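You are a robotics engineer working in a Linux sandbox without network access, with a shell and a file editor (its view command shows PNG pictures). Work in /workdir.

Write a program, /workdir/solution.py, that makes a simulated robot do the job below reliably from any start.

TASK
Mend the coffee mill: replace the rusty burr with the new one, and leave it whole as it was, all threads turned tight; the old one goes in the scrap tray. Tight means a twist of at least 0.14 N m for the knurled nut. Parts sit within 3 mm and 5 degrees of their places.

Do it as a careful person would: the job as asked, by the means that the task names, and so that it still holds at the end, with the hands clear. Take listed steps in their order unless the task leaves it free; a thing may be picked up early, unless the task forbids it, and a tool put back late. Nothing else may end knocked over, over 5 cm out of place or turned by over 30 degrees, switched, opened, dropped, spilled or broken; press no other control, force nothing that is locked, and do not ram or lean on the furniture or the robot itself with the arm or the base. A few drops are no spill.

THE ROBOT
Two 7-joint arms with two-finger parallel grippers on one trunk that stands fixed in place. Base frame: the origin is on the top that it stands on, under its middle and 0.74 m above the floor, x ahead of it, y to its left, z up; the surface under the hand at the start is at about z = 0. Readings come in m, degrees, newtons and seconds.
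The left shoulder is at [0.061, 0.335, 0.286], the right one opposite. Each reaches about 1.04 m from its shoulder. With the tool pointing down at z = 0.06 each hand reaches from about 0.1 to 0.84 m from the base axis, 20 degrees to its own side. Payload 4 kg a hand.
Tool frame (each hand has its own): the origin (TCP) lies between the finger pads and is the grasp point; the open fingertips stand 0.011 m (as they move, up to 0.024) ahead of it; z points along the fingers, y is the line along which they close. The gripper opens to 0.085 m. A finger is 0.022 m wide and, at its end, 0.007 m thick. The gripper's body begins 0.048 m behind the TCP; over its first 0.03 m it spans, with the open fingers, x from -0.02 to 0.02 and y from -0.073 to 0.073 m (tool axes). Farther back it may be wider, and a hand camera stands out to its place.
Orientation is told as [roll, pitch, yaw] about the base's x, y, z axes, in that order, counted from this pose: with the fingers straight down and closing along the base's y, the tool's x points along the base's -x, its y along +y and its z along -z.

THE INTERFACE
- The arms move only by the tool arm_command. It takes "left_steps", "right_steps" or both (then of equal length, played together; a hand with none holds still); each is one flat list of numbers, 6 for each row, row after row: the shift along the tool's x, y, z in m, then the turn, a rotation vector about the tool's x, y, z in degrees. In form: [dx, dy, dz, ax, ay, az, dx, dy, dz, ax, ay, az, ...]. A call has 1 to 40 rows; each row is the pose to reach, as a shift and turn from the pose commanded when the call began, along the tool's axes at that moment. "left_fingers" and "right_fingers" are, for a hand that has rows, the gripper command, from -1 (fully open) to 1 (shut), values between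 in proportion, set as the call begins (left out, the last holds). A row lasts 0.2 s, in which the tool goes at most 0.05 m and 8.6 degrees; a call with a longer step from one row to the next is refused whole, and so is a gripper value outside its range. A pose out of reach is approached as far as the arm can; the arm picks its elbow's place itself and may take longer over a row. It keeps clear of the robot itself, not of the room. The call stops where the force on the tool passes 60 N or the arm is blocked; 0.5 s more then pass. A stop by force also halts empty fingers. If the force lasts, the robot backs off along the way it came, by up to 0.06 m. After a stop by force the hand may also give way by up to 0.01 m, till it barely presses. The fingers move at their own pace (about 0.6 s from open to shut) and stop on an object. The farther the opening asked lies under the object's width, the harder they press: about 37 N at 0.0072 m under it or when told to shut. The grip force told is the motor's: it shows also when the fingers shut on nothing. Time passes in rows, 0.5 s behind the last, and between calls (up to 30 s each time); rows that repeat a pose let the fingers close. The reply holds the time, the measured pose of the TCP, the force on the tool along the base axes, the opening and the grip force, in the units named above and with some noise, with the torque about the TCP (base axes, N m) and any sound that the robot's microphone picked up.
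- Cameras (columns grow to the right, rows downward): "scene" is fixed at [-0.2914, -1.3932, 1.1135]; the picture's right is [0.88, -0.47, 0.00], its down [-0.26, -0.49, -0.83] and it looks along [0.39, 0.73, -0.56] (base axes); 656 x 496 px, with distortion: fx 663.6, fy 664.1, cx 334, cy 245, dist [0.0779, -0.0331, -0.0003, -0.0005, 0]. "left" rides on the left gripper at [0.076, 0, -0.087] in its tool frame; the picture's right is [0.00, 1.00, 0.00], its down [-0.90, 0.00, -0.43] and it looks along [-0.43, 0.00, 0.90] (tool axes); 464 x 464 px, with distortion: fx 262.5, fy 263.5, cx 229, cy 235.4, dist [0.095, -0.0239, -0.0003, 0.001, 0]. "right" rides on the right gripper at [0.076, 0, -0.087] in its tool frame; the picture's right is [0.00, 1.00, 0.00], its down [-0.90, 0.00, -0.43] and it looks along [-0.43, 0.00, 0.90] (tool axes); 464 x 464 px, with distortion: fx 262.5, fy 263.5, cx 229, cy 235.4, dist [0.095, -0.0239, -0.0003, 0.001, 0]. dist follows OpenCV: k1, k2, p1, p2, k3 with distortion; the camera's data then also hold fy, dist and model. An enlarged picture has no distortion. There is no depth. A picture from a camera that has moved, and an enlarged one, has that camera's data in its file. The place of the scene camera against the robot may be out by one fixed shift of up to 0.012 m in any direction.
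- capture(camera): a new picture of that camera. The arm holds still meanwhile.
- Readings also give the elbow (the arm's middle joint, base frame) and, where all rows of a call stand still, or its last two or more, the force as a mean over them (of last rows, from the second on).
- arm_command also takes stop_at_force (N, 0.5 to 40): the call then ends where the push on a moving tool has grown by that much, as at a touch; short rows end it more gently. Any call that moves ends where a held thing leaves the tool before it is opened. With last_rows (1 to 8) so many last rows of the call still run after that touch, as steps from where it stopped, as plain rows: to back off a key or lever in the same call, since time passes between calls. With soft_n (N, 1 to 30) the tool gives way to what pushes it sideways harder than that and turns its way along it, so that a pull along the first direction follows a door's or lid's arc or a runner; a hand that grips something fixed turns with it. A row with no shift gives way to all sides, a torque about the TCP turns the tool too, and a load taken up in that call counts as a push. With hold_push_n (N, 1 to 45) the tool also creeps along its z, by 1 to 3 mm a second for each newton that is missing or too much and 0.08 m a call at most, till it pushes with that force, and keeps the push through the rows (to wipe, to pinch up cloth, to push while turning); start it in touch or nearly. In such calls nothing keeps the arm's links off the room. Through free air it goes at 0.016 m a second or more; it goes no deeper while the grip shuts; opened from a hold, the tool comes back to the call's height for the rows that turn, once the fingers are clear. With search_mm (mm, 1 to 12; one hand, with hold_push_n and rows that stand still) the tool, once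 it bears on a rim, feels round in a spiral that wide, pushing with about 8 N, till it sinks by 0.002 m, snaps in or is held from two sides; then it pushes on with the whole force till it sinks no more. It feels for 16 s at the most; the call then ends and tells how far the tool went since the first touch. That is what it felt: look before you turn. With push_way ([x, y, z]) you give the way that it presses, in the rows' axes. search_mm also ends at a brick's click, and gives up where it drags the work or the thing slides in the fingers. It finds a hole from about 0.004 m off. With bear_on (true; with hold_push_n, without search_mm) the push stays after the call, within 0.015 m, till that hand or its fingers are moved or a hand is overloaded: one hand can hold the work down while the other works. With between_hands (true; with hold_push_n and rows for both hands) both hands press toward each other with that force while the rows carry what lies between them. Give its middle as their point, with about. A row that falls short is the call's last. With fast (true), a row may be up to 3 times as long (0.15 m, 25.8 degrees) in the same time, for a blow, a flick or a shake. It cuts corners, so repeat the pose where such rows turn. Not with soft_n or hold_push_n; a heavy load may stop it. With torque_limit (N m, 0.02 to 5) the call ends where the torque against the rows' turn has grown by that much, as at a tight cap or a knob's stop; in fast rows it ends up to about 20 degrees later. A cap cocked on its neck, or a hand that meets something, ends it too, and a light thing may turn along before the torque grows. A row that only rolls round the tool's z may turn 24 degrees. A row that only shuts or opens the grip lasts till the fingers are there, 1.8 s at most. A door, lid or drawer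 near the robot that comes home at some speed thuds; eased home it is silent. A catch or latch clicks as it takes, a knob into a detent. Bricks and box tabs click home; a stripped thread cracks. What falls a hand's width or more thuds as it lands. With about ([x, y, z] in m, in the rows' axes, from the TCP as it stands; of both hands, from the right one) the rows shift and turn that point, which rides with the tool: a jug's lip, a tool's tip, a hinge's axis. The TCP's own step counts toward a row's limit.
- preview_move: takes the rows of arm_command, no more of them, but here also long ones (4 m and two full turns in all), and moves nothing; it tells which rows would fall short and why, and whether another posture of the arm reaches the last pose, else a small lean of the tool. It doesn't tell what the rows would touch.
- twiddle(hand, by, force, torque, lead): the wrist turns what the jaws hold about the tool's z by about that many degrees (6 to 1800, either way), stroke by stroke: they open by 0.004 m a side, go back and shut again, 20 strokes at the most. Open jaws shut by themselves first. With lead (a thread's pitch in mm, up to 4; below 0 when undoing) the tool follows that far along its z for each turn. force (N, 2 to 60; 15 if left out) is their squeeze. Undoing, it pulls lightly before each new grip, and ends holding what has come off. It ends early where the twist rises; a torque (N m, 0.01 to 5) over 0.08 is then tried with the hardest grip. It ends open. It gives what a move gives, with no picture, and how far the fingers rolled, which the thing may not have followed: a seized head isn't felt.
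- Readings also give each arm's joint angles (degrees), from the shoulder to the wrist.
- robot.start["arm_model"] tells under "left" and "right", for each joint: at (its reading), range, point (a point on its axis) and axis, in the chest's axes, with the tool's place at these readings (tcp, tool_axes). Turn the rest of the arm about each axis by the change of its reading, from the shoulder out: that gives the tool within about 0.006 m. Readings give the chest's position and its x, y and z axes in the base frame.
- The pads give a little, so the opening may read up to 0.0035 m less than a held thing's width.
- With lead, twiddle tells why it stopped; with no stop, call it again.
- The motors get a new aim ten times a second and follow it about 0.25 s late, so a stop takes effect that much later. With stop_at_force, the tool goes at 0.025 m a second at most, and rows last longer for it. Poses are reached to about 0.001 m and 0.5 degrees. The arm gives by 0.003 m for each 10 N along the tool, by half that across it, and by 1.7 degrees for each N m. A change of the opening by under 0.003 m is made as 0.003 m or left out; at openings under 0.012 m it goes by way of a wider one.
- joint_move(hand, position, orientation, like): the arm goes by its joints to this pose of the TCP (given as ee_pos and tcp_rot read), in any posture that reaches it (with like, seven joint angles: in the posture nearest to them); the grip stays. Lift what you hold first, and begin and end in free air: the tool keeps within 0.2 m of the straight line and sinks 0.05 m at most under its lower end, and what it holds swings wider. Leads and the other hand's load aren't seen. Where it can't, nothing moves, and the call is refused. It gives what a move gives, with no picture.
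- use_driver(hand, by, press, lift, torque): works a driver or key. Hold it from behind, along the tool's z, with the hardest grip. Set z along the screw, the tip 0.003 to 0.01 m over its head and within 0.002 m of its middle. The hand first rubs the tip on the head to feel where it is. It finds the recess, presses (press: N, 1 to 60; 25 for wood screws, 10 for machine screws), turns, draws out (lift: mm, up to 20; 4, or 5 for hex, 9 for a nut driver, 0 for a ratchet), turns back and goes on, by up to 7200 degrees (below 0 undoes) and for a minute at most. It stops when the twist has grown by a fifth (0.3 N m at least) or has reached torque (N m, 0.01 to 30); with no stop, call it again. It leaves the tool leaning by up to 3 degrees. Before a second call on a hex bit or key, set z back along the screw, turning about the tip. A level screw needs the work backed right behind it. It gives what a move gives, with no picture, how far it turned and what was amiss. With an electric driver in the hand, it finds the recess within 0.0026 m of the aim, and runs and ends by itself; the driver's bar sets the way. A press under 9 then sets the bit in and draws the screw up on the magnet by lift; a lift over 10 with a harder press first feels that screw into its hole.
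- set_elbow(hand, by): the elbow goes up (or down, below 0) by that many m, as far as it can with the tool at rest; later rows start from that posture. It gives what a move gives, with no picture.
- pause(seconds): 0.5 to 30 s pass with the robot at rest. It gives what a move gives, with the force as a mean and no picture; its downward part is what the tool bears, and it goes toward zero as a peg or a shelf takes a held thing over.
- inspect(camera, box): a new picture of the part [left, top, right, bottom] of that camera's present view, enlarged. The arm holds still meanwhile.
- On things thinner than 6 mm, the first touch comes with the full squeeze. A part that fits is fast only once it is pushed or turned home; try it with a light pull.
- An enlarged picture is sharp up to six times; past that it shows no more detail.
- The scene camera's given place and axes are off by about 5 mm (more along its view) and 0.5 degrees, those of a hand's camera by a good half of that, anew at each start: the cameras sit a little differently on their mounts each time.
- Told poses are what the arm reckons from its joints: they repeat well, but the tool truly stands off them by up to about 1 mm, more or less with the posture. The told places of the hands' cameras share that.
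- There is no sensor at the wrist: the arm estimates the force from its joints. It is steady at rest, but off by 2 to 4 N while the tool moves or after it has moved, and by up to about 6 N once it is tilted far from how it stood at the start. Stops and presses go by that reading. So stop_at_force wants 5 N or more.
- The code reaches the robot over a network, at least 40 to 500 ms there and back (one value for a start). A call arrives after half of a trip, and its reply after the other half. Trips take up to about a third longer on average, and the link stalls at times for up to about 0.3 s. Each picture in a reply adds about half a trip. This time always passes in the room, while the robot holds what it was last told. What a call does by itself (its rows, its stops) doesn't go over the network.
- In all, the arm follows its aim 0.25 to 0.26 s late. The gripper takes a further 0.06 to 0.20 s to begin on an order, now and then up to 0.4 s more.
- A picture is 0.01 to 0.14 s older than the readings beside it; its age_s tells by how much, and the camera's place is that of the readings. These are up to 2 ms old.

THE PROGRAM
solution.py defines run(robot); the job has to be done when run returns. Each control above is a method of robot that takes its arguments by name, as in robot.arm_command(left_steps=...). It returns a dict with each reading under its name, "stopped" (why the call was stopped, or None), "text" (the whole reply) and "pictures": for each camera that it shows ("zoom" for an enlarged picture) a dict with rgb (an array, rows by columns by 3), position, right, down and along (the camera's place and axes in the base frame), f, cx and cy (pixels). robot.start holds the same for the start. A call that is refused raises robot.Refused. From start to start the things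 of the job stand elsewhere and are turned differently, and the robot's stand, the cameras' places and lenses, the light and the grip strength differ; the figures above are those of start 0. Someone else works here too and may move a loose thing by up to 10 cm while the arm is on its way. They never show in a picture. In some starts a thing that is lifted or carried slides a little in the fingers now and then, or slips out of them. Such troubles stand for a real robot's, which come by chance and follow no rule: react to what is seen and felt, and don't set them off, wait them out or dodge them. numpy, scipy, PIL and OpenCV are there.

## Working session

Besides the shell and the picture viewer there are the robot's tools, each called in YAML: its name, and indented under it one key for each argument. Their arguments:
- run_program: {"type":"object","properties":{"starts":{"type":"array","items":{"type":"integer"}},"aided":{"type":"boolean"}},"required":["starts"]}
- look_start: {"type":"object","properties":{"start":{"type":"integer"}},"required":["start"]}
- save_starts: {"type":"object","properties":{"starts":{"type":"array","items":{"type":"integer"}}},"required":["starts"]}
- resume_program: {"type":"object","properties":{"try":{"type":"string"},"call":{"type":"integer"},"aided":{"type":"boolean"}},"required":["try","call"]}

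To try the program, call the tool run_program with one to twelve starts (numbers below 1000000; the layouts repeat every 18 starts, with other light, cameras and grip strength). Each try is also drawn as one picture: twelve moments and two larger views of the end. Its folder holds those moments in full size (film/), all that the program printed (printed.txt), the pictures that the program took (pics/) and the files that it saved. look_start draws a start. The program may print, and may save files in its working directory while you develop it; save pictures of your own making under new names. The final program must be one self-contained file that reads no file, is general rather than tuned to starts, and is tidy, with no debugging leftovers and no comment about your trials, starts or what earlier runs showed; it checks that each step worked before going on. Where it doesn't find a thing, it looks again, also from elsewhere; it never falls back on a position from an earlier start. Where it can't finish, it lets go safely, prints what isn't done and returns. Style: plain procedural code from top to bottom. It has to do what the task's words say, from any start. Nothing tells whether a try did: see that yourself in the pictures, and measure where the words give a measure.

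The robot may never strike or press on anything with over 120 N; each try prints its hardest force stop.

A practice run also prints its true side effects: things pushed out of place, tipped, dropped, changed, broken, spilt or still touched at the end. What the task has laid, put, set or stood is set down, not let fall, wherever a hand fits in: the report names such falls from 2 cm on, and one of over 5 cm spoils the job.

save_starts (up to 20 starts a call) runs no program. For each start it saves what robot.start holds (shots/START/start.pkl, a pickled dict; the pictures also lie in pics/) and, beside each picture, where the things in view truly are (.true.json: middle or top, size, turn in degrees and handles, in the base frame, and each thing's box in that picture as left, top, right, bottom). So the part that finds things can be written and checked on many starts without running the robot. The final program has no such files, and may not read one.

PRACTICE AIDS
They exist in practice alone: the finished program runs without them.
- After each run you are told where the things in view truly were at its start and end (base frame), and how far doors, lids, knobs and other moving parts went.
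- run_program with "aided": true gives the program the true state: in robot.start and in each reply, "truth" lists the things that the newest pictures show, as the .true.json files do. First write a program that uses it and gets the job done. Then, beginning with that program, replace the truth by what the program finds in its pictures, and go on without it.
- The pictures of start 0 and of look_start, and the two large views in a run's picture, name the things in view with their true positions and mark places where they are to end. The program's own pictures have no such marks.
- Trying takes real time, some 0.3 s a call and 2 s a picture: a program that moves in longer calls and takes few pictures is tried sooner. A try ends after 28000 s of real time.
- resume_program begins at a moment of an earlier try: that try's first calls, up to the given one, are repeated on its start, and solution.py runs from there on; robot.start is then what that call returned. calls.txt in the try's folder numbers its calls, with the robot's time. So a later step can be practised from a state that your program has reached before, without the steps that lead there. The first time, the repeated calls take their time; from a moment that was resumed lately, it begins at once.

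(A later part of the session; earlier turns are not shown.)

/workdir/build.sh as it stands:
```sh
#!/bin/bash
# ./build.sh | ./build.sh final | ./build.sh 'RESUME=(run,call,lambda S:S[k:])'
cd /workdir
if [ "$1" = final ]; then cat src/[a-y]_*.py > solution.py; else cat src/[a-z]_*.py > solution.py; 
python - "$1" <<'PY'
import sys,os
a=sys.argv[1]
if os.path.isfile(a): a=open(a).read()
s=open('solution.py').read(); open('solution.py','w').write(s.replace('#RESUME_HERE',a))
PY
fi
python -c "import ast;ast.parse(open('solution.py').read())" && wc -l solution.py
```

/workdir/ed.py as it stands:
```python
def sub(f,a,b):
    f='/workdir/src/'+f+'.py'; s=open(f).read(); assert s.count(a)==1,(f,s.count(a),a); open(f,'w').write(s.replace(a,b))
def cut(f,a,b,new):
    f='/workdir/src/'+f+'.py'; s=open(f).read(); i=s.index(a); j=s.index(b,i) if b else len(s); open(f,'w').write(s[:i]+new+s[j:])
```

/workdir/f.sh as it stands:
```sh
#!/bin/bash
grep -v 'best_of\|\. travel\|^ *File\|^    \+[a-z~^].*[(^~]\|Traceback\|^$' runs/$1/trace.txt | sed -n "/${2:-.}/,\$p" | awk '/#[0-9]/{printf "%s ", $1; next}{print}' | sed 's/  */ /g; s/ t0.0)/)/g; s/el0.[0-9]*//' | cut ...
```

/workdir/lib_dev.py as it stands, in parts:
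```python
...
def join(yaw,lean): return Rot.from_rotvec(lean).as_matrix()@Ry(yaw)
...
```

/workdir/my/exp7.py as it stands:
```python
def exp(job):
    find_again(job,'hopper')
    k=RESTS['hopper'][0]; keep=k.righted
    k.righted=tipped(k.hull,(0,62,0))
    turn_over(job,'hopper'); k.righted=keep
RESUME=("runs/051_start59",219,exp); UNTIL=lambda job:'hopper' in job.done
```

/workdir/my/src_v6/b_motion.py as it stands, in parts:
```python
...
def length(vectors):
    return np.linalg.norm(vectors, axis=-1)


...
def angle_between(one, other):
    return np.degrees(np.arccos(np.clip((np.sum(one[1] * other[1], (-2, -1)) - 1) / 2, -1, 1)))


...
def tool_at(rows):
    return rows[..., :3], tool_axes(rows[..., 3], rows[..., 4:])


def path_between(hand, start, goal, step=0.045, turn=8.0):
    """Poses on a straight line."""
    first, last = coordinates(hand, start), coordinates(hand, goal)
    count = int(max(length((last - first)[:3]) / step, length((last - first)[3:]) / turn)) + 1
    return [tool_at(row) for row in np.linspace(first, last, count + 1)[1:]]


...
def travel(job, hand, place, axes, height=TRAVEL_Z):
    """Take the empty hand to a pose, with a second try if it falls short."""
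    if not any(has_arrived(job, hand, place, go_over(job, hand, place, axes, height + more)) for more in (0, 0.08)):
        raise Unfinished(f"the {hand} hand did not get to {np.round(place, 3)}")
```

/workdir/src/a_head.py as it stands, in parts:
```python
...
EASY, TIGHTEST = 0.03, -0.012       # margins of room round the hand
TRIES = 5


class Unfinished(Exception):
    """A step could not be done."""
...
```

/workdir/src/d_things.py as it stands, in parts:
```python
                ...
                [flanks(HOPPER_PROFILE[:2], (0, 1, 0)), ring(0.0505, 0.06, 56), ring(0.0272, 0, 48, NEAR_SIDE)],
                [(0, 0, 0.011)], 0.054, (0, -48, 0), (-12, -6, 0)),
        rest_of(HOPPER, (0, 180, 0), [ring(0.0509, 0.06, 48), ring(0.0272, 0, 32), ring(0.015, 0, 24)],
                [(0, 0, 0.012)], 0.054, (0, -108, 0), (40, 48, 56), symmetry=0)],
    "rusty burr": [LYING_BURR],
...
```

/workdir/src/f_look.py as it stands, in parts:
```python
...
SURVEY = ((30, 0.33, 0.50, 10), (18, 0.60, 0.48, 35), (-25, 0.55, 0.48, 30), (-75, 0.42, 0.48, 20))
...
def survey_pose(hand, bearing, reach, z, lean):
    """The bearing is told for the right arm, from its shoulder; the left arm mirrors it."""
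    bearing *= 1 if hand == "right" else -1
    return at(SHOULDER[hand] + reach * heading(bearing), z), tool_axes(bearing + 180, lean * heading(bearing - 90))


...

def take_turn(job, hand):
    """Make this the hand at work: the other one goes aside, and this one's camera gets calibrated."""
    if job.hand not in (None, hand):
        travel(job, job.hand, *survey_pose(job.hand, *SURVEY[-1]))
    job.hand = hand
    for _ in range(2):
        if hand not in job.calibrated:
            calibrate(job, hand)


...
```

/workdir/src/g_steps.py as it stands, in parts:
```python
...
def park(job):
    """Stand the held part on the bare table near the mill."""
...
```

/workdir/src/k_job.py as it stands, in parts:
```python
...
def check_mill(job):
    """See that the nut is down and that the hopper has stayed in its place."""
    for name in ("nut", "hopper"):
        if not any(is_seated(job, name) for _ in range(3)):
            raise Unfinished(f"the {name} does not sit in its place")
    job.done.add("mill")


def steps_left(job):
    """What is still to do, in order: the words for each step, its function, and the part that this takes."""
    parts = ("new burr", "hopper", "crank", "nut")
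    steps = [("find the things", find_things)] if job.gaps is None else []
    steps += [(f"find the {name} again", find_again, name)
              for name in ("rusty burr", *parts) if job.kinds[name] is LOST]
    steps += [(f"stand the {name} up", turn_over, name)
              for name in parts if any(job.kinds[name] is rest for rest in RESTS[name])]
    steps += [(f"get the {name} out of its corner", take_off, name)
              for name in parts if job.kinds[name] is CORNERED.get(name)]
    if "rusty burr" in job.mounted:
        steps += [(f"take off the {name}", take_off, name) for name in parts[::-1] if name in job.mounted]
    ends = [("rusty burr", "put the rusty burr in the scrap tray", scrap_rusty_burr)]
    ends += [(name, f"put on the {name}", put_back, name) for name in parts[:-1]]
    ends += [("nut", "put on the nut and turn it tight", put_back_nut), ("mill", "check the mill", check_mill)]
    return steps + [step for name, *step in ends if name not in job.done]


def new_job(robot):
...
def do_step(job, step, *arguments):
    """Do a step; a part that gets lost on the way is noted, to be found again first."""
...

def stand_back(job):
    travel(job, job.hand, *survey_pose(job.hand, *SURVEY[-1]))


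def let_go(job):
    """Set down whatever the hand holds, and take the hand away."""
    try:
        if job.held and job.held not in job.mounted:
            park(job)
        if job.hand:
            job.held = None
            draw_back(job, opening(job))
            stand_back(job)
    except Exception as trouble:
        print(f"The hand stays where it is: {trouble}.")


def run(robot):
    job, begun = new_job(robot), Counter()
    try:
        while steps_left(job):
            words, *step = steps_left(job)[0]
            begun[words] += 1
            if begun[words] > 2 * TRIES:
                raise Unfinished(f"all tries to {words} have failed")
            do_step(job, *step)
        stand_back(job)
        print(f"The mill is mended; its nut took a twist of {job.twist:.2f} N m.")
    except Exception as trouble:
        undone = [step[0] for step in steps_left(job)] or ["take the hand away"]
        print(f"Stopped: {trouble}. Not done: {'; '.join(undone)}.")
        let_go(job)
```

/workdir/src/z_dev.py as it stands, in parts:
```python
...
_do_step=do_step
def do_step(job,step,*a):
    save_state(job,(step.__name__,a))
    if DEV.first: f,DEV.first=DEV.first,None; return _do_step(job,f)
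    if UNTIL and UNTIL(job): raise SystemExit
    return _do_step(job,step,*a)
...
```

```bash
cd /workdir && ./f.sh 056_start59 "STATE 261" 70
```

```text
STATE 261 ('find_again', ('hopper',))
#16 #17 #18 #19 #20 #21 best_rest [0.719, 0.155, 0.0] -> 0.0000 None
#22 . newly_covered [hopper ] -> [[0.649, 0.188, 0.0]] t=487.9 l T(632.0,149.6,479.4 y162 l34.9) F[-0.3, 1.8, -1.7] o0.0852 g0.1  
#23 #24 #25 #26 #27 #28 best_rest [0.649, 0.188, 0.0] -> 0.6327 P(648.4,187.8,0.0 y-0.0)
STATE 285 ('turn_over', ('hopper',))
> turn_over [hopper]
 > grasp [hopper [arr arr]]
#29 #30 . closer_look [left hopper P(648.4,187.8,0.0 y139.9)] -> [P(648.4,187.6,0.0 y139.9) 0.5907] 
 . lower [T(643.2,196.3,56.5 y131 l57.5)] -> 0.0003 t=525.8 l T(642.5,195.9,56.8 y131 l57.5) F[-1.9, 2.6, 0.8] o0.0724 g0.1  
 squeeze failed 0.058
<run_path>.Lost: hopper
 ! grasp Lost('hopper')
 ! turn_over Lost('hopper')
SLIP hopper P(648.4,187.6,0.0 y139.9) t=530.9 l T(610.3,250.5,97.6 y131 l57.5) F[-2.0, 1.8, -0.5] o0.0728 g0.1  None
STATE 298 ('find_again', ('hopper',))
#31 #32 #33 #34 #35 #36 best_rest [0.648, 0.188, 0.0] -> 0.5853 P(651.2,189.1,0.0 y-0.0)
STATE 309 ('turn_over', ('hopper',))
> turn_over [hopper]
 > grasp [hopper [arr arr]]
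#37 #38 . closer_look [left hopper P(651.2,189.1,0.0 y149.9)] -> [P(651.8,188.5,0.0 y149.9) 0.6201] 
 . lower [T(646.1,195.6,57.7 y-37 l50.0)] -> 0.0003 t=569.9 l T(646.8,195.2,58.0 y-37 l49.9) F[-2.6, 2.5, 0.1] o0.0724 g0.0  
 squeeze failed 0.0572
<run_path>.Lost: hopper
 ! grasp Lost('hopper')
 ! turn_over Lost('hopper')
SLIP hopper P(651.8,188.5,0.0 y149.9) t=574.7 l T(610.0,240.5,106.3 y-37 l50.1) F[-0.8, 1.5, -1.6] o0.0724 g0.1  None
STATE 322 ('find_again', ('hopper',))
#39 #40 #41 #42 #43 #44 best_rest [0.652, 0.188, 0.0] -> 0.6127 P(652.0,187.5,0.0 y-0.0)
STATE 333 ('turn_over', ('hopper',))
> turn_over [hopper]
 > lay_handy [hopper]
 > grasp [hopper]
#45 #46 . closer_look [left hopper P(652.0,187.5,0.0 y149.9)] -> [P(652.4,187.4,0.0 y149.9) 0.5894] | true 652,187 z[0.0, 0.063] y-54.0 t180
 . lower [T(645.7,191.2,59.2 y150 l40.0)] -> 0.0000 t=620.1 l T(646.0,190.7,59.2 y150 l40.2) F[-1.2, 2.2, 0.7] o0.0724 g0.0  
 < grasp -> None t=621.6 l T(645.9,190.9,59.3 y150 l40.2) F[-1.0, 2.2, 0.4] o0.056 g37.8  
 . check_hold [] -> True | true 652,187 z[0.0, 0.063] y-54.0 t180
 . carry [P(390.0,540.0,40.0 y-80.0)] -> True t=631.5 l T(391.3,532.1,99.5 y-80 l40.0) F[2.0, 0.1, 0.1] o0.056 g37.9  
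 . lower [T(391.3,532.4,59.2 y-80 l40.0)] -> 0.0004 t=633.8 l T(391.4,533.4,59.6 y-80 l40.1) F[-0.2, 0.8, 3.1] o0.056 g38.1  
 < lay_handy -> None t=633.8 l T(391.4,533.4,59.6 y-80 l40.1) F[-0.2, 0.8, 3.1] o0.056 g38.1  
 SLIP hopper P(652.4,187.4,0.0 y149.9) t=638.5 l T(408.7,434.3,116.9 y-80 l40.1) F[0.4, 0.4, 0.9] o0.0724 g0.0  None
< turn_over -> None t=638.5 l T(408.7,434.3,116.9 y-80 l40.1) F[0.4, 0.4, 0.9] o0.0724 g0.0  
STATE 349 ('find_again', ('hopper',))
#47 #48 #49 #50 #51 #52 best_rest [0.39, 0.541, 0.0] -> 0.6213 P(391.2,538.2,0.0 y-0.0)
> take_off [nut]
 > grasp [nut]
#53 #54 . closer_look [left nut P(491.1,580.8,0.0 y-100.3)] -> [P(491.1,579.8,0.0 y-100.3) 0.5820] | true 491,580 z[0.0, 0.018] y46.0 t0
#55 #56 . closer_look [left nut P(489.1,580.8,0.0 y0.0)] -> [P(491.1,579.8,0.0 y-100.3) 0.6494] | true 491,580 z[0.0, 0.018] y46.0 t0
#57 . closer_look [left nut P(491.1,579.8,0.0 y-100.3)] -> [P(491.7,580.4,0.0 y-100.3) 0.8182] | true 491,580 z[0.0, 0.018] y46.0 t0
 . lower [T(491.7,580.4,26.0 y-140 l0.0)] -> 0.0001 t=677.5 l T(492.1,580.3,26.1 y-140 l0.1) F[-0.4, 0.3, 2.5] o0.0464 g0.0  
 < grasp -> None t=679.1 l T(491.9,580.2,25.8 y-140 l0.1) F[-0.5, 0.2, 2.5] o0.0276 g37.7  
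#58 . check_hold [] -> True | true 491,579 z[0.041, 0.059] y46.0 t0
 > park []
 . carry [P(510.0,620.0,40.0 y-100.0)] -> True t=682.4 l T(510.1,619.9,65.7 y-140 l0.1) F[-1.4, -0.9, 0.9] o0.0276 g37.6  
#59 . check_hold [] -> True | true 509,619 z[0.04, 0.058] y47.0 t0
 . lower [T(510.0,620.0,23.0 y-140 l0.0)] -> 0.0028 t=685.4 l T(510.5,620.3,25.8 y-140 l0.3) F[-0.3, 0.2, 4.5] o0.0276 g37.2  
 . release [0.0000] -> None t=688.3 l T(509.8,620.9,99.1 y-140 l0.4) F[0.4, 0.0, -0.6] o0.046 g0.0  
#60 . closer_look [left nut P(510.5,620.2,0.0 y-100.3)] -> [P(510.9,619.6,0.0 y-100.3) 0.8812] | true 510,619 z[0.0, 0.018] y46.0 t0
 < park -> None t=688.3 l T(509.8,620.9,99.1 y-140 l0.4) F[0.4, 0.0, -0.6] o0.046 g0.0  
< take_off -> None t=688.3 l T(509.8,620.9,99.1 y-140 l0.4) F[0.4, 0.0, -0.6] o0.046 g0.0  
STATE 381 ('turn_over', ('hopper',))
> turn_over [hopper]
 > grasp [hopper [arr arr]]
#61 #62 . closer_look [left hopper P(391.2,538.2,0.0 y-70.1)] -> [P(390.9,538.9,0.0 y-70.1) 0.5082] | true 391,539 z[0.0, 0.063] y76.0 t180
 . lower [T(393.9,530.5,58.0 y110 l48.0)] -> -0.0000 t=702.9 l T(394.2,530.9,58.0 y110 l48.1) F[0.3, -0.5, 2.5] o0.072 g0.0  
 < grasp -> None t=704.6 l T(394.2,530.6,58.2 y110 l48.1) F[0.8, -0.1, 2.2] o0.0549 g37.7  
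 . check_hold [] -> True | true 391,539 z[0.0, 0.063] y76.0 t180
 DEV.calls+=1; r=getattr(s.r,n)(**k)
Refused: row 7 steps farther than a row can; nothing moved
 ! carry Refused('row 7 steps farther than a row can; nothing moved')
 ! turn_over Refused('row 7 steps farther than a row can; nothing moved')
```

```bash
cd /workdir && python - <<'E'
from ed import *
sub('d_things','[(0, 0, 0.011)], 0.054,','[(0, 0, 0.011)], 0.056,')
sub('d_things','[(0, 0, 0.012)], 0.054,','[(0, 0, 0.012)], 0.056,')
sub('b_motion','''    count = int(max(length((last - first)[:3]) / step, length((last - first)[3:]) / turn)) + 1
''','''    rows = np.linspace(first, last, 21)
    sweep = 20 * angle_between(tool_at(rows[:-1]), tool_at(rows[1:])).max()
    count = int(max(length(goal[0] - start[0]) / step, sweep / turn)) + 1
''')
sub('k_job','''    """See that the nut is down and that the hopper has stayed in its place."""''','''    """See that the nut is down and that the hopper has stayed in its place, and take the hand away."""''')
sub('k_job','''    job.done.add("mill")
''','''    stand_back(job)
    job.done.add("mill")
''')
cut('k_job','def stand_back(job):','def let_go(job):','')
sub('f_look','''def take_turn(job, hand):''','''def stand_back(job):
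    travel(job, job.hand, *survey_pose(job.hand, *SURVEY[-1]))


def take_turn(job, hand):''')
sub('f_look','''    if job.hand not in (None, hand):
        travel(job, job.hand, *survey_pose(job.hand, *SURVEY[-1]))
''','''    if job.hand not in (None, hand):
        stand_back(job)
''')
cut('k_job','def run(robot):',None,'''def run(robot):
    job, begun, setbacks = new_job(robot), Counter(), 0
    while steps_left(job) and setbacks < SETBACKS and not job.held:
        words, *step = steps_left(job)[0]
        begun[words] += 1
        try:
            if begun[words] > 2 * TRIES:
                raise Unfinished("all tries have failed")
            do_step(job, *step)
        except Exception as trouble:
            print(f"Could not {words}: {trouble}.")
            setbacks += 1
            let_go(job)
    if steps_left(job):
        print(f"Not done: {'; '.join(step[0] for step in steps_left(job))}.")
    else:
        print(f"The mill is mended; its nut took a twist of {job.twist:.2f} N m.")
''')
sub('a_head','TRIES = 5\n','TRIES, SETBACKS = 5, 3\n')
E
sed -n '/^def do_step/,$p' src/k_job.py; sed -i 's/051_start59",219,exp)/056_start59",285)/' my/exp7.py; echo 'ORIG="051_start59"' >> my/exp7.py; ./build.sh my/exp7.py
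```

```text
def do_step(job, step, *arguments):
    """Do a step; a part that gets lost on the way is noted, to be found again first."""
    try:
        step(job, *arguments)
    except Lost as loss:
        name = str(loss)
        if job.held or name not in RESTS:
            raise Unfinished(f"the {name} is not to be seen") from loss
        print(f"The {name} is not in the fingers; looking for it.")
        note_loss(job, name, job.things[name][0])
        job.tried.clear()
        draw_back(job, opening(job))


def let_go(job):
    """Set down whatever the hand holds, and take the hand away."""
    try:
        if job.held and job.held not in job.mounted:
            park(job)
        if job.hand:
            job.held = None
            draw_back(job, opening(job))
            stand_back(job)
    except Exception as trouble:
        print(f"The hand stays where it is: {trouble}.")


def run(robot):
    job, begun, setbacks = new_job(robot), Counter(), 0
    while steps_left(job) and setbacks < SETBACKS and not job.held:
        words, *step = steps_left(job)[0]
        begun[words] += 1
        try:
            if begun[words] > 2 * TRIES:
                raise Unfinished("all tries have failed")
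            do_step(job, *step)
        except Exception as trouble:
            print(f"Could not {words}: {trouble}.")
            setbacks += 1
            let_go(job)
    if steps_left(job):
        print(f"Not done: {'; '.join(step[0] for step in steps_left(job))}.")
    else:
        print(f"The mill is mended; its nut took a twist of {job.twist:.2f} N m.")
1868 solution.py
```

resume_program:
  try: "runs/056_start59"
  call: 285
  aided: true

```text
start 59: the program ran to its end; ended at 689 s after 94 calls; force stops 0; side effects: none; picture: runs/057_start59/film.png
truly, at the start (base frame, m): coffee mill middle [0.626, 0.467, 0.103], turned 153.0 degrees; grounds drawer middle [0.634, 0.483, 0.044], turned 153.0 degrees; new burr middle [0.791, 0.491, 0.041], turned 40.0 degrees; copper hopper middle [0.626, 0.467, 0.144], turned 153.0 degrees; mill crank middle [0.587, 0.487, 0.201], turned 153.0 degrees; knurled nut middle [0.626, 0.467, 0.205], turned 153.0 degrees; rusty burr middle [0.626, 0.467, 0.154], turned 153.0 degrees; handmill scrap top [0.233, 0.064, 0.004], turned -145.0 degrees; leaflet middle [0.363, 0.237, 0.133], turned 140.0 degrees; orange t-shirt middle [0.512, -0.168, 0.036], its own corners (two of the hem, then the upper outer ends) [[0.459, -0.227, 0.005], [0.505, -0.171, 0.005], [0.616, -0.203, 0.005], [0.419, -0.153, 0.005]], the middle of its top edge [0.588, -0.125, 0.009], 20% lying open; enamel basin middle [0.516, -0.177, 0.04], turned -45.0 degrees; red mailer left inner wall middle [0.387, -0.543, 0.002], turned to 0.0 degrees (shut 90.0, open 0.0)
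truly, at the end (base frame, m): coffee mill middle [0.626, 0.467, 0.103], turned 153.0 degrees; grounds drawer middle [0.634, 0.483, 0.044], turned 153.0 degrees; new burr middle [0.626, 0.467, 0.154], turned 76.0 degrees; copper hopper middle [0.627, 0.466, 0.144], turned -162.0 degrees; mill crank middle [0.549, 0.32, 0.019], turned 140.0 degrees; knurled nut middle [0.491, 0.58, 0.009], turned 46.0 degrees; leaflet middle [0.362, 0.236, 0.133], turned 140.0 degrees
truly, parts that move: red mailer left inner wall turns from 90 (shut) to 0 (open) degrees: 0 at the start, 0 to 0 on the way, 0 at the end
  from [426 454  49] call 302
  search hopper 0 [434 474   0]  | true 433,479 z[-0.031, 0.106] y-60.0 t66
  from [440 401  16] call 329
  search hopper up [423 436   0]  | true 422,436 z[0.0, 0.063] y-48.0 t0
```

```bash
cd /workdir && python - <<'E'
from ed import *
sub('k_job','''            park(job)
        if job.hand:''','''            do_step(job, park)
        if job.hand:''')
E
sed -i 's/^def do_step(job,step,\*a):/def do_step(job,step,*a):/' src/z_dev.py
grep -H "search " runs/03[5-9]*/printed.txt runs/0[45]*/printed.txt | sed -E 's#runs/([0-9]+)_start([0-9]+)/printed.txt: +search ([a-z ]+) ([a-z0-9]+) \[.*#\3 \4 \1_\2#' | awk '{k=$0; sub(/ [^ ]*$/,"",k); a[k]=a[k]" "$NF} END{for(k in a) print k":"a[k]}' | sort
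```

```text
crank 0: 042_31 048_31 055_57 055_57
crank 1: 035_1 051_57
crank 2: 045_31 045_31 045_31 045_31 045_31 045_31 045_31 045_31 045_31 045_31 046_31 048_31 048_31 048_31 055_57
crank lost: 042_31 042_35 053_57 055_57
crank up: 040_18 042_31 042_31 042_31 042_32 043_32 044_35 046_31 048_31 051_57 054_59 055_57
crank upright: 035_1
hopper 0: 052_59 052_59 052_59 054_59 056_59 057_59
hopper 1: 056_59 056_59 056_59 056_59
hopper lost: 051_59
hopper up: 040_21 042_27 049_42 049_43 051_55 054_59 057_59
hopper upright: 035_13
new burr 0: 042_29 042_29
new burr up: 042_22 042_29 049_37
nut 0: 035_4 037_4 040_30 042_22
nut 1: 037_4 042_22
nut lost: 037_4 040_30
nut up: 038_4 039_4 040_18 040_30 042_22 042_32
nut upright: 035_13 035_13
rusty burr 0: 035_1 035_5 041_26 042_22
rusty burr lost: 040_26 042_27 047_27
rusty burr up: 042_28 042_29 042_31 049_43 051_57
rusty burr upright: 035_11 035_5 035_5 035_9
```

```bash
cd /workdir && rm -rf my/src_v7 && cp -r src my/src_v7 && ./build.sh 'INJECT=0.014; SEED=21'
```

```text
1861 solution.py
```

run_program:
  starts: [60,61,62,63,64,65,66,67,68,69]
  aided: true

```text
start 60: the program ran to its end; ended at 840 s after 483 calls; force stops 0; side effects: none; picture: runs/058_start60/film.png
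truly, at the start (base frame, m): coffee mill middle [0.202, -0.056, 0.103], turned -93.0 degrees; grounds drawer middle [0.184, -0.055, 0.044], turned -93.0 degrees; new burr middle [0.196, 0.175, 0.041], turned 7.0 degrees; copper hopper middle [0.202, -0.056, 0.144], turned -93.0 degrees; mill crank middle [0.199, -0.1, 0.201], turned -93.0 degrees; knurled nut middle [0.202, -0.056, 0.205], turned -93.0 degrees; rusty burr middle [0.202, -0.056, 0.154], turned -93.0 degrees; leaflet middle [0.566, -0.067, 0.133], turned -97.0 degrees; stoneware weight middle [0.345, 0.353, 0.013], turned -90.0 degrees
truly, at the end (base frame, m): coffee mill middle [0.202, -0.056, 0.103], turned -93.0 degrees; grounds drawer middle [0.184, -0.055, 0.044], turned -93.0 degrees; new burr middle [0.202, -0.056, 0.154], turned 1.0 degrees; copper hopper middle [0.202, -0.055, 0.144], turned -91.0 degrees; mill crank middle [0.201, -0.099, 0.201], turned -91.0 degrees; knurled nut middle [0.202, -0.056, 0.205], turned -15.0 degrees
INJECTEDThe nut is not in the fingers; looking for it.
  from [314 -53 177] call 102
  search nut 0 [319 -47   0]  | true 319,-47 z[-0.001, 0.029] y102.0 t90
  from [390 -40   1] call 140
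  search nut 0 [393 -40   0]  | true 393,-41 z[-0.004, 0.031] y9.0 t90
  from [377 171  15] call 176
  search nut up [371 152   0]  | true 372,151 z[0.0, 0.018] y-11.0 t0
The mill is mended; its nut took a twist of 0.67 N m.

start 61: the program ran to its end; ended at 834 s after 497 calls; force stops 0; side effects: none; picture: runs/058_start61/film.png
truly, at the start (base frame, m): coffee mill middle [0.631, 0.506, 0.103], turned 107.0 degrees; grounds drawer middle [0.648, 0.512, 0.044], turned 107.0 degrees; new burr middle [0.843, 0.411, 0.041], turned 134.0 degrees; copper hopper middle [0.631, 0.506, 0.144], turned 107.0 degrees; mill crank middle [0.618, 0.548, 0.201], turned 107.0 degrees; knurled nut middle [0.631, 0.506, 0.205], turned 107.0 degrees; rusty burr middle [0.631, 0.506, 0.154], turned 107.0 degrees; handmill scrap top [0.269, 0.099, 0.004], turned -145.0 degrees; leaflet middle [0.349, 0.402, 0.133], turned 134.0 degrees; scrap tray middle [0.269, 0.099, 0.014], turned -145.0 degrees; orange t-shirt middle [0.547, -0.133, 0.036], its own corners (two of the hem, then the upper outer ends) [[0.494, -0.192, 0.005], [0.54, -0.135, 0.005], [0.651, -0.167, 0.005], [0.454, -0.117, 0.005]], the middle of its top edge [0.623, -0.09, 0.009], 20% lying open; enamel basin middle [0.552, -0.141, 0.04], turned -45.0 degrees
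truly, at the end (base frame, m): coffee mill middle [0.631, 0.506, 0.103], turned 107.0 degrees; grounds drawer middle [0.648, 0.511, 0.044], turned 107.0 degrees; new burr middle [0.63, 0.506, 0.154], turned 109.0 degrees; copper hopper middle [0.63, 0.506, 0.144], turned 104.0 degrees; mill crank middle [0.617, 0.548, 0.201], turned 107.0 degrees; knurled nut middle [0.631, 0.506, 0.205], turned 6.0 degrees; rusty burr middle [0.268, 0.099, 0.045], turned 97.0 degrees; handmill scrap top [0.269, 0.099, 0.004], turned -145.0 degrees
INJECTEDThe crank is not in the fingers; looking for it.
  from [655 269  64] call 130
  search crank up [643 271   0]  | true 654,315 z[0.0, 0.038] y75.0 t0
The hopper is not in the fingers; looking for it.
  from [632 505 162] call 156
  search hopper up [630 504 112]  | true 630,506 z[0.113, 0.176] y105.0 t0
INJECTEDThe hopper is not in the fingers; looking for it.
  from [631 505 211] call 185
  search hopper up [631 505 112]  | true 631,506 z[0.113, 0.176] y105.0 t0
The mill is mended; its nut took a twist of 0.30 N m.

start 62: the program ran to its end; ended at 1214 s after 668 calls; force stops 0; side effects: none; picture: runs/058_start62/film.png
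truly, at the start (base frame, m): coffee mill middle [0.183, -0.076, 0.103], turned -143.0 degrees; grounds drawer middle [0.172, -0.062, 0.044], turned -143.0 degrees; new burr middle [0.067, 0.101, 0.041], turned 81.0 degrees; copper hopper middle [0.183, -0.076, 0.144], turned -143.0 degrees; mill crank middle [0.148, -0.102, 0.201], turned -143.0 degrees; knurled nut middle [0.183, -0.076, 0.205], turned -143.0 degrees; rusty burr middle [0.183, -0.076, 0.154], turned -143.0 degrees; handmill scrap top [0.74, -0.08, 0.004], turned -10.0 degrees; leaflet middle [0.42, -0.152, 0.133], turned -82.0 degrees; orange t-shirt middle [0.707, 0.281, 0.036], its own corners (two of the hem, then the upper outer ends) [[0.786, 0.286, 0.005], [0.714, 0.278, 0.005], [0.657, 0.379, 0.005], [0.762, 0.204, 0.005]], the middle of its top edge [0.622, 0.304, 0.009], 20% lying open; scrap tray middle [0.74, -0.08, 0.014], turned -10.0 degrees; enamel basin middle [0.71, 0.29, 0.04], turned 90.0 degrees
truly, at the end (base frame, m): coffee mill middle [0.183, -0.076, 0.103], turned -143.0 degrees; grounds drawer middle [0.172, -0.062, 0.044], turned -143.0 degrees; new burr middle [0.183, -0.076, 0.154], turned 127.0 degrees; copper hopper middle [0.184, -0.075, 0.144], turned -142.0 degrees; mill crank middle [0.148, -0.101, 0.201], turned -144.0 degrees; knurled nut middle [0.183, -0.076, 0.205], turned 53.0 degrees
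INJECTEDThe crank is not in the fingers; looking for it.
  from [259  49 166] call 150
  search crank 0 [273  51   0]  | true 273,51 z[-0.004, 0.03] y-116.0 t82
The crank is not in the fingers; looking for it.
  from [273  51   0] call 193
  search crank 0 [273  51   0]  | true 273,51 z[-0.004, 0.03] y-116.0 t82
The crank is not in the fingers; looking for it.
  from [273  51   0] call 217
  search crank 0 [273  51   0]  | true 273,51 z[-0.004, 0.03] y-116.0 t82
The crank is not in the fingers; looking for it.
  from [273  51   0] call 240
  search crank 0 [273  51   0]  | true 273,51 z[-0.004, 0.03] y-116.0 t82
The crank is not in the fingers; looking for it.
  from [273  51   0] call 263
  search crank 0 [273  51   0]  | true 273,51 z[-0.004, 0.03] y-116.0 t82
The crank is not in the fingers; looking for it.
  from [273  51   0] call 286
  search crank 0 [273  51   0]  | true 273,51 z[-0.004, 0.03] y-116.0 t82
The crank is not in the fingers; looking for it.
  from [273  51   0] call 309
  search crank 0 [273  52   0]  | true 273,51 z[-0.004, 0.03] y-116.0 t82
  from [ 690 -261    0] call 346
  search crank 0 [ 696 -259    0]  | true 694,-260 z[-0.004, 0.03] y20.0 t82
  from [ 689 -353   16] call 371
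  search crank up [ 652 -335    0]  | true 693,-337 z[0.0, 0.038] y-2.0 t0
The mill is mended; its nut took a twist of 0.38 N m.

start 63: the program ran to its end; ended at 828 s after 497 calls; force stops 0; side effects: none; picture: runs/058_start63/film.png
truly, at the start (base frame, m): coffee mill middle [0.231, -0.046, 0.103], turned -133.0 degrees; grounds drawer middle [0.218, -0.034, 0.044], turned -133.0 degrees; new burr middle [0.128, 0.125, 0.041], turned -48.0 degrees; copper hopper middle [0.231, -0.046, 0.144], turned -133.0 degrees; mill crank middle [0.201, -0.078, 0.201], turned -133.0 degrees; knurled nut middle [0.231, -0.046, 0.205], turned -133.0 degrees; rusty burr middle [0.231, -0.046, 0.154], turned -133.0 degrees; leaflet middle [0.508, -0.171, 0.133], turned -89.0 degrees
truly, at the end (base frame, m): coffee mill middle [0.231, -0.046, 0.103], turned -133.0 degrees; grounds drawer middle [0.218, -0.033, 0.044], turned -133.0 degrees; new burr middle [0.231, -0.046, 0.154], turned -43.0 degrees; copper hopper middle [0.231, -0.045, 0.144], turned -132.0 degrees; mill crank middle [0.2, -0.077, 0.201], turned -135.0 degrees; knurled nut middle [0.231, -0.046, 0.205], turned 120.0 degrees
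The nut is not in the fingers; looking for it.
  from [231 -45 217] call 96
  search nut up [231 -46 202]  | true 231,-46 z[0.202, 0.22] y124.0 t0
INJECTEDThe crank is not in the fingers; looking for it.
  from [275 124  97] call 160
  search crank up [316 108   0]  | true 273,109 z[0.0, 0.038] y179.0 t0
INJECTEDThe crank is not in the fingers; looking for it.
  from [299 207  41] call 197
  search crank up [309 192   0]  | true 281,158 z[0.0, 0.038] y-131.0 t0
The mill is mended; its nut took a twist of 0.53 N m.

start 64: the program ran to its end; ended at 974 s after 425 calls; force stops 0; side effects: none; picture: runs/058_start64/film.png
truly, at the start (base frame, m): coffee mill middle [0.243, -0.079, 0.103], turned -32.0 degrees; grounds drawer middle [0.234, -0.095, 0.044], turned -32.0 degrees; new burr middle [0.22, 0.124, 0.041], turned -139.0 degrees; copper hopper middle [0.243, -0.079, 0.144], turned -32.0 degrees; mill crank middle [0.281, -0.103, 0.201], turned -32.0 degrees; knurled nut middle [0.243, -0.08, 0.205], turned -32.0 degrees; rusty burr middle [0.243, -0.08, 0.154], turned -32.0 degrees; handmill scrap top [0.79, -0.13, 0.004], turned -10.0 degrees; stoneware weight middle [0.345, 0.253, 0.013], turned -90.0 degrees; leaflet middle [0.579, -0.168, 0.133], turned -95.0 degrees; press grid middle [0.36, 0.34, 0.016], turned -90.0 degrees; screw lid middle [0.255, 0.325, 0.022], turned -90.0 degrees; orange t-shirt middle [0.757, 0.231, 0.036], its own corners (two of the hem, then the upper outer ends) [[0.836, 0.235, 0.005], [0.764, 0.227, 0.005], [0.708, 0.329, 0.005], [0.812, 0.154, 0.005]], the middle of its top edge [0.673, 0.254, 0.009], 20% lying open
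truly, at the end (base frame, m): coffee mill middle [0.243, -0.08, 0.103], turned -32.0 degrees; copper hopper middle [0.369, -0.261, 0.031], turned -95.0 degrees; mill crank middle [0.411, 0.08, 0.019], turned 20.0 degrees; rusty burr middle [0.388, -0.092, 0.014], turned 87.0 degrees; handmill scrap top [0.79, -0.13, 0.004], turned -10.0 degrees
INJECTEDThe rusty burr is not in the fingers; looking for it.
  from [244 -80 182] call 170
  search rusty burr up [243 -80 114]  | true 244,-79 z[0.113, 0.195] y-54.0 t0
INJECTEDThe rusty burr is not in the fingers; looking for it.
  from [243 -80 165] call 199
  search rusty burr up [242 -80 115]  | true 243,-80 z[0.113, 0.195] y-56.0 t0
The rusty burr is not in the fingers; looking for it.
  from [ 467 -105  335] call 229
  search rusty burr 0 [389 -92   0]  | true 388,-92 z[-0.02, 0.048] y87.0 t100
The rusty burr is not in the fingers; looking for it.
  from [389 -92   0] call 255
  search rusty burr 0 [389 -92   0]  | true 388,-92 z[-0.02, 0.048] y87.0 t100
The rusty burr is not in the fingers; looking for it.
  from [389 -92   0] call 278
  search rusty burr 0 [389 -93   0]  | true 388,-92 z[-0.02, 0.048] y87.0 t100
The rusty burr is not in the fingers; looking for it.
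  from [389 -93   0] call 301
  search rusty burr 0 [389 -92   0]  | true 388,-92 z[-0.02, 0.048] y87.0 t100
The rusty burr is not in the fingers; looking for it.
  from [389 -92   0] call 324
  search rusty burr 0 [389 -92   0]  | true 388,-92 z[-0.02, 0.048] y87.0 t100
The rusty burr is not in the fingers; looking for it.
  from [389 -92   0] call 347
  search rusty burr 0 [389 -92   0]  | true 388,-92 z[-0.02, 0.048] y87.0 t100
The rusty burr is not in the fingers; looking for it.
  from [389 -92   0] call 370
  search rusty burr 0 [389 -93   0]  | true 388,-92 z[-0.02, 0.048] y87.0 t100
The rusty burr is not in the fingers; looking for it.
  from [389 -93   0] call 393
  search rusty burr 0 [389 -92   0]  | true 388,-92 z[-0.02, 0.048] y87.0 t100
Could not put the rusty burr in the scrap tray: all tries have failed.
Could not put the rusty burr in the scrap tray: all tries have failed.
Could not put the rusty burr in the scrap tray: all tries have failed.
Not done: put the rusty burr in the scrap tray; put on the new burr; put on the hopper; put on the crank; put on the nut and turn it tight; check the mill.

start 65: the program ran to its end; ended at 926 s after 674 calls; force stops 0; side effects: none; picture: runs/058_start65/film.png
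truly, at the start (base frame, m): coffee mill middle [0.643, 0.433, 0.103], turned 144.0 degrees; grounds drawer middle [0.654, 0.447, 0.044], turned 144.0 degrees; new burr middle [0.812, 0.235, 0.041], turned -164.0 degrees; copper hopper middle [0.643, 0.433, 0.144], turned 144.0 degrees; mill crank middle [0.608, 0.459, 0.201], turned 144.0 degrees; knurled nut middle [0.643, 0.433, 0.205], turned 144.0 degrees; rusty burr middle [0.643, 0.433, 0.154], turned 144.0 degrees; handmill scrap top [0.233, 0.064, 0.004], turned -145.0 degrees; scrap tray middle [0.233, 0.064, 0.014], turned -145.0 degrees; orange t-shirt middle [0.512, -0.168, 0.036], its own corners (two of the hem, then the upper outer ends) [[0.459, -0.227, 0.005], [0.505, -0.17, 0.005], [0.616, -0.202, 0.005], [0.419, -0.152, 0.005]], the middle of its top edge [0.588, -0.125, 0.009], 20% lying open; leaflet middle [0.32, 0.354, 0.133], turned 140.0 degrees; enamel basin middle [0.516, -0.177, 0.04], turned -45.0 degrees
truly, at the end (base frame, m): coffee mill middle [0.642, 0.433, 0.103], turned 144.0 degrees; grounds drawer middle [0.652, 0.447, 0.044], turned 144.0 degrees; new burr middle [0.642, 0.432, 0.154], turned -123.0 degrees; copper hopper middle [0.643, 0.433, 0.144], turned 145.0 degrees; mill crank middle [0.605, 0.457, 0.2], turned 147.0 degrees; knurled nut middle [0.642, 0.433, 0.211], turned 27.0 degrees; rusty burr middle [0.234, 0.062, 0.045], turned 131.0 degrees; handmill scrap top [0.233, 0.064, 0.004], turned -145.0 degrees
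The nut is not in the fingers; looking for it.
  from [644 433 213] call 281
  search nut up [642 432 202]  | true 643,433 z[0.202, 0.22] y33.0 t0
The nut is not in the fingers; looking for it.
  from [644 433 235] call 315
  search nut up [642 431 202]  | true 643,432 z[0.202, 0.22] y23.0 t0
The nut is not in the fingers; looking for it.
  from [646 432 269] call 348
  search nut up [642 432 202]  | true 643,433 z[0.202, 0.22] y25.0 t0
The nut is not in the fingers; looking for it.
  from [643 433 231] call 388
  search nut up [642 433 203]  | true 643,434 z[0.202, 0.22] y23.0 t0
The nut is not in the fingers; looking for it.
  from [644 433 228] call 430
  search nut up [642 433 202]  | true 643,433 z[0.202, 0.22] y26.0 t0
The nut is not in the fingers; looking for it.
  from [647 433 278] call 464
  search nut up [641 434 202]  | true 643,435 z[0.202, 0.22] y26.0 t0
The nut is not in the fingers; looking for it.
  from [640 435 237] call 505
  search nut up [641 434 202]  | true 642,435 z[0.202, 0.22] y29.0 t0
The nut is not in the fingers; looking for it.
  from [643 433 269] call 553
  search nut up [641 434 202]  | true 642,435 z[0.202, 0.22] y28.0 t0
The nut is not in the fingers; looking for it.
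  from [643 434 273] call 599
  search nut up [641 433 202]  | true 642,434 z[0.202, 0.22] y29.0 t0
The nut is not in the fingers; looking for it.
  from [637 434 221] call 646
  search nut up [641 432 202]  | true 642,433 z[0.202, 0.22] y27.0 t0
Could not put on the nut and turn it tight: all tries have failed.
Could not put on the nut and turn it tight: all tries have failed.
Could not put on the nut and turn it tight: all tries have failed.
Not done: put on the nut and turn it tight; check the mill.

start 66: the program ran to its end; ended at 1935 s after 798 calls; force stops 0; side effects: handmill nut on the floor; picture: runs/058_start66/film.png
truly, at the start (base frame, m): coffee mill middle [0.503, -0.3, 0.103], turned 94.0 degrees; grounds drawer middle [0.521, -0.299, 0.044], turned 94.0 degrees; new burr middle [0.173, -0.227, 0.041], turned 99.0 degrees; copper hopper middle [0.503, -0.3, 0.144], turned 94.0 degrees; mill crank middle [0.501, -0.257, 0.201], turned 94.0 degrees; knurled nut middle [0.503, -0.3, 0.205], turned 94.0 degrees; rusty burr middle [0.503, -0.3, 0.154], turned 94.0 degrees; leaflet middle [0.361, 0.021, 0.133], turned 42.0 degrees
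truly, at the end (base frame, m): coffee mill middle [0.504, -0.3, 0.103], turned 94.0 degrees; grounds drawer middle [0.522, -0.299, 0.044], turned 94.0 degrees; new burr middle [0.173, -0.227, 0.041], turned 99.0 degrees; copper hopper middle [0.469, -0.14, 0.031], turned 42.0 degrees; mill crank middle [0.331, -0.42, 0.019], turned 80.0 degrees; knurled nut middle [1.006, 0.558, -0.726], turned -122.0 degrees; rusty burr middle [0.504, -0.3, 0.154], turned 94.0 degrees
INJECTEDThe nut is not in the fingers; looking for it.
  from [ 406 -181  165] call 126
  search nut lost [ 406 -181    0]  | true 1006,558 z[-0.743, -0.708] y-122.0 t90
Could not find the nut again: the nut is nowhere to be seen.
  search nut lost [ 406 -181    0]  | true 1006,558 z[-0.743, -0.708] y-122.0 t90
Could not find the nut again: the nut is nowhere to be seen.
  search nut 0 [ 446 -241    0]  | true 1006,558 z[-0.743, -0.708] y-122.0 t90
The nut is not in the fingers; looking for it.
  from [ 446 -241    0] call 459
  search nut 0 [ 447 -238    0]  | true 1006,558 z[-0.743, -0.708] y-122.0 t90
The nut is not in the fingers; looking for it.
  from [ 447 -238    0] call 553
  from [600 -30 118] call 686
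  search nut lost [600 -30   0]  | true 1006,558 z[-0.743, -0.708] y-122.0 t90
  search nut lost [600 -30   0]  | true 1006,558 z[-0.743, -0.708] y-122.0 t90
Could not find the nut again: the nut is nowhere to be seen.
Not done: find the nut again; put the rusty burr in the scrap tray; put on the new burr; put on the hopper; put on the crank; put on the nut and turn it tight; check the mill.

start 67: the program ran to its end; ended at 2085 s after 938 calls; force stops 0; side effects: none; picture: runs/058_start67/film.png
truly, at the start (base frame, m): coffee mill middle [0.228, -0.067, 0.103], turned -92.0 degrees; grounds drawer middle [0.21, -0.066, 0.044], turned -92.0 degrees; new burr middle [0.281, 0.076, 0.041], turned 91.0 degrees; copper hopper middle [0.228, -0.067, 0.144], turned -92.0 degrees; mill crank middle [0.226, -0.111, 0.201], turned -92.0 degrees; knurled nut middle [0.228, -0.067, 0.205], turned -92.0 degrees; rusty burr middle [0.228, -0.067, 0.154], turned -92.0 degrees; handmill scrap top [0.79, -0.13, 0.004], turned -10.0 degrees; leaflet middle [0.47, -0.254, 0.133], turned -82.0 degrees
truly, at the end (base frame, m): coffee mill middle [0.228, -0.067, 0.103], turned -92.0 degrees; grounds drawer middle [0.21, -0.066, 0.044], turned -92.0 degrees; new burr middle [0.281, 0.076, 0.041], turned 91.0 degrees; copper hopper middle [0.431, 0.181, 0.031], turned 56.0 degrees; knurled nut middle [0.17, 0.101, 0.009], turned 127.0 degrees; rusty burr middle [0.433, 0.18, 0.069], turned -37.0 degrees; handmill scrap top [0.79, -0.13, 0.004], turned -10.0 degrees
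truly, parts that move: red mailer left lid wing turns from 90 (shut) to 0 (open) degrees: 0 at the start, 0 to 0 on the way, 0 at the end; red mailer left back ear turns from 90 (shut) to 0 (open) degrees: 0 at the start, 0 to 0 on the way, 0 at the end; red mailer tuck flap turns from 90 (shut) to 0 (open) degrees: -0 at the start, -0 to -0 on the way, -0 at the end; red mailer lid turns from 90 (shut) to 0 (open) degrees: -0 at the start, -0 to -0 on the way, -0 at the end; red mailer back wall turns from 90 (shut) to 0 (open) degrees: -0 at the start, -0 to -0 on the way, -0 at the end; red mailer right lid wing turns from 90 (shut) to 0 (open) degrees: 0 at the start, 0 to 0 on the way, 0 at the end; red mailer left outer wall turns from 90 (shut) to 0 (open) degrees: -0 at the start, -0 to -0 on the way, -0 at the end; red mailer left inner wall turns from 90 (shut) to 0 (open) degrees: 0 at the start, 0 to 0 on the way, 0 at the end
INJECTEDThe rusty burr is not in the fingers; looking for it.
  from [553  64  91] call 176
  search rusty burr lost [553  64   0]  | true 433,180 z[0.025, 0.113] y-37.0 t6
  search rusty burr lost [553  64   0]  | true 433,180 z[0.025, 0.113] y-37.0 t6
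  search rusty burr lost [553  64   0]  | true 433,180 z[0.025, 0.113] y-37.0 t6
Could not find the rusty burr again: the rusty burr is nowhere to be seen.
  search rusty burr lost [553  64   0]  | true 433,180 z[0.025, 0.113] y-37.0 t6
Could not find the rusty burr again: the rusty burr is nowhere to be seen.
  search rusty burr lost [553  64   0]  | true 433,180 z[0.025, 0.113] y-37.0 t6
Could not find the rusty burr again: the rusty burr is nowhere to be seen.
Not done: find the rusty burr again; put the rusty burr in the scrap tray; put on the new burr; put on the hopper; put on the crank; put on the nut and turn it tight; check the mill.

start 68: the program ran to its end; ended at 1387 s after 735 calls; force stops 0; side effects: none; picture: runs/058_start68/film.png
truly, at the start (base frame, m): coffee mill middle [0.428, 0.258, 0.103], turned -141.0 degrees; grounds drawer middle [0.416, 0.272, 0.044], turned -141.0 degrees; new burr middle [0.623, 0.195, 0.041], turned -164.0 degrees; copper hopper middle [0.428, 0.258, 0.144], turned -141.0 degrees; mill crank middle [0.393, 0.231, 0.201], turned -141.0 degrees; knurled nut middle [0.428, 0.258, 0.205], turned -141.0 degrees; rusty burr middle [0.428, 0.258, 0.154], turned -141.0 degrees; leaflet middle [0.304, -0.142, 0.133], turned 179.0 degrees
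truly, at the end (base frame, m): coffee mill middle [0.428, 0.258, 0.103], turned -141.0 degrees; grounds drawer middle [0.416, 0.272, 0.044], turned -141.0 degrees; new burr middle [0.428, 0.259, 0.154], turned -138.0 degrees; copper hopper middle [0.428, 0.258, 0.144], turned -141.0 degrees; mill crank middle [0.394, 0.231, 0.201], turned -140.0 degrees; knurled nut middle [0.428, 0.258, 0.205], turned 73.0 degrees; rusty burr middle [0.344, -0.395, 0.033], turned -84.0 degrees; handmill scrap top [0.319, -0.343, 0.004], turned -100.0 degrees
INJECTEDThe rusty burr is not in the fingers; looking for it.
  from [429 258 222] call 168
  search rusty burr up [427 259 115]  | true 428,259 z[0.113, 0.195] y-147.0 t0
INJECTEDThe rusty burr is not in the fingers; looking for it.
  from [428 259 212] call 196
  search rusty burr up [427 258 116]  | true 427,259 z[0.113, 0.195] y-145.0 t0
INJECTEDThe rusty burr is not in the fingers; looking for it.
  from [ 294 -140  340] call 227
  search rusty burr 0 [366 111   0]  | true 364,110 z[-0.02, 0.048] y-54.0 t100
INJECTEDThe rusty burr is not in the fingers; looking for it.
  from [ 345 -341   66] call 287
  search rusty burr 0 [ 341 -397    0]  | true 344,-395 z[-0.002, 0.068] y-84.0 t78
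The rusty burr is not in the fingers; looking for it.
  from [ 341 -394    0] call 424
  search rusty burr 0 [ 342 -395    0]  | true 344,-395 z[-0.002, 0.068] y-84.0 t78
The rusty burr is not in the fingers; looking for it.
  from [ 341 -394    0] call 448
  search rusty burr 0 [ 342 -394    0]  | true 344,-395 z[-0.002, 0.068] y-84.0 t78
The rusty burr is not in the fingers; looking for it.
  from [ 341 -393    0] call 472
  search rusty burr 0 [ 342 -394    0]  | true 344,-395 z[-0.002, 0.068] y-84.0 t78
The mill is mended; its nut took a twist of 0.50 N m.

start 69: the program ran to its end; ended at 735 s after 462 calls; force stops 0; side effects: none; picture: runs/058_start69/film.png
truly, at the start (base frame, m): coffee mill middle [0.167, -0.009, 0.103], turned -126.0 degrees; grounds drawer middle [0.153, 0.001, 0.044], turned -126.0 degrees; new burr middle [0.324, 0.116, 0.041], turned -56.0 degrees; copper hopper middle [0.167, -0.009, 0.144], turned -126.0 degrees; mill crank middle [0.142, -0.045, 0.201], turned -126.0 degrees; knurled nut middle [0.167, -0.009, 0.205], turned -126.0 degrees; rusty burr middle [0.167, -0.009, 0.154], turned -126.0 degrees; handmill scrap top [0.79, -0.03, 0.004], turned -10.0 degrees; leaflet middle [0.44, -0.211, 0.133], turned -88.0 degrees
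truly, at the end (base frame, m): coffee mill middle [0.167, -0.009, 0.103], turned -126.0 degrees; grounds drawer middle [0.153, 0.002, 0.044], turned -126.0 degrees; new burr middle [0.168, -0.009, 0.154], turned -35.0 degrees; copper hopper middle [0.168, -0.009, 0.144], turned -125.0 degrees; mill crank middle [0.141, -0.044, 0.201], turned -127.0 degrees; knurled nut middle [0.167, -0.009, 0.205], turned -143.0 degrees; rusty burr middle [0.791, -0.03, 0.045], turned -144.0 degrees
The nut is not in the fingers; looking for it.
  from [168  -7 241] call 122
  search nut up [168  -9 202]  | true 167,-9 z[0.202, 0.22] y-142.0 t0
The mill is mended; its nut took a twist of 0.50 N m.
```

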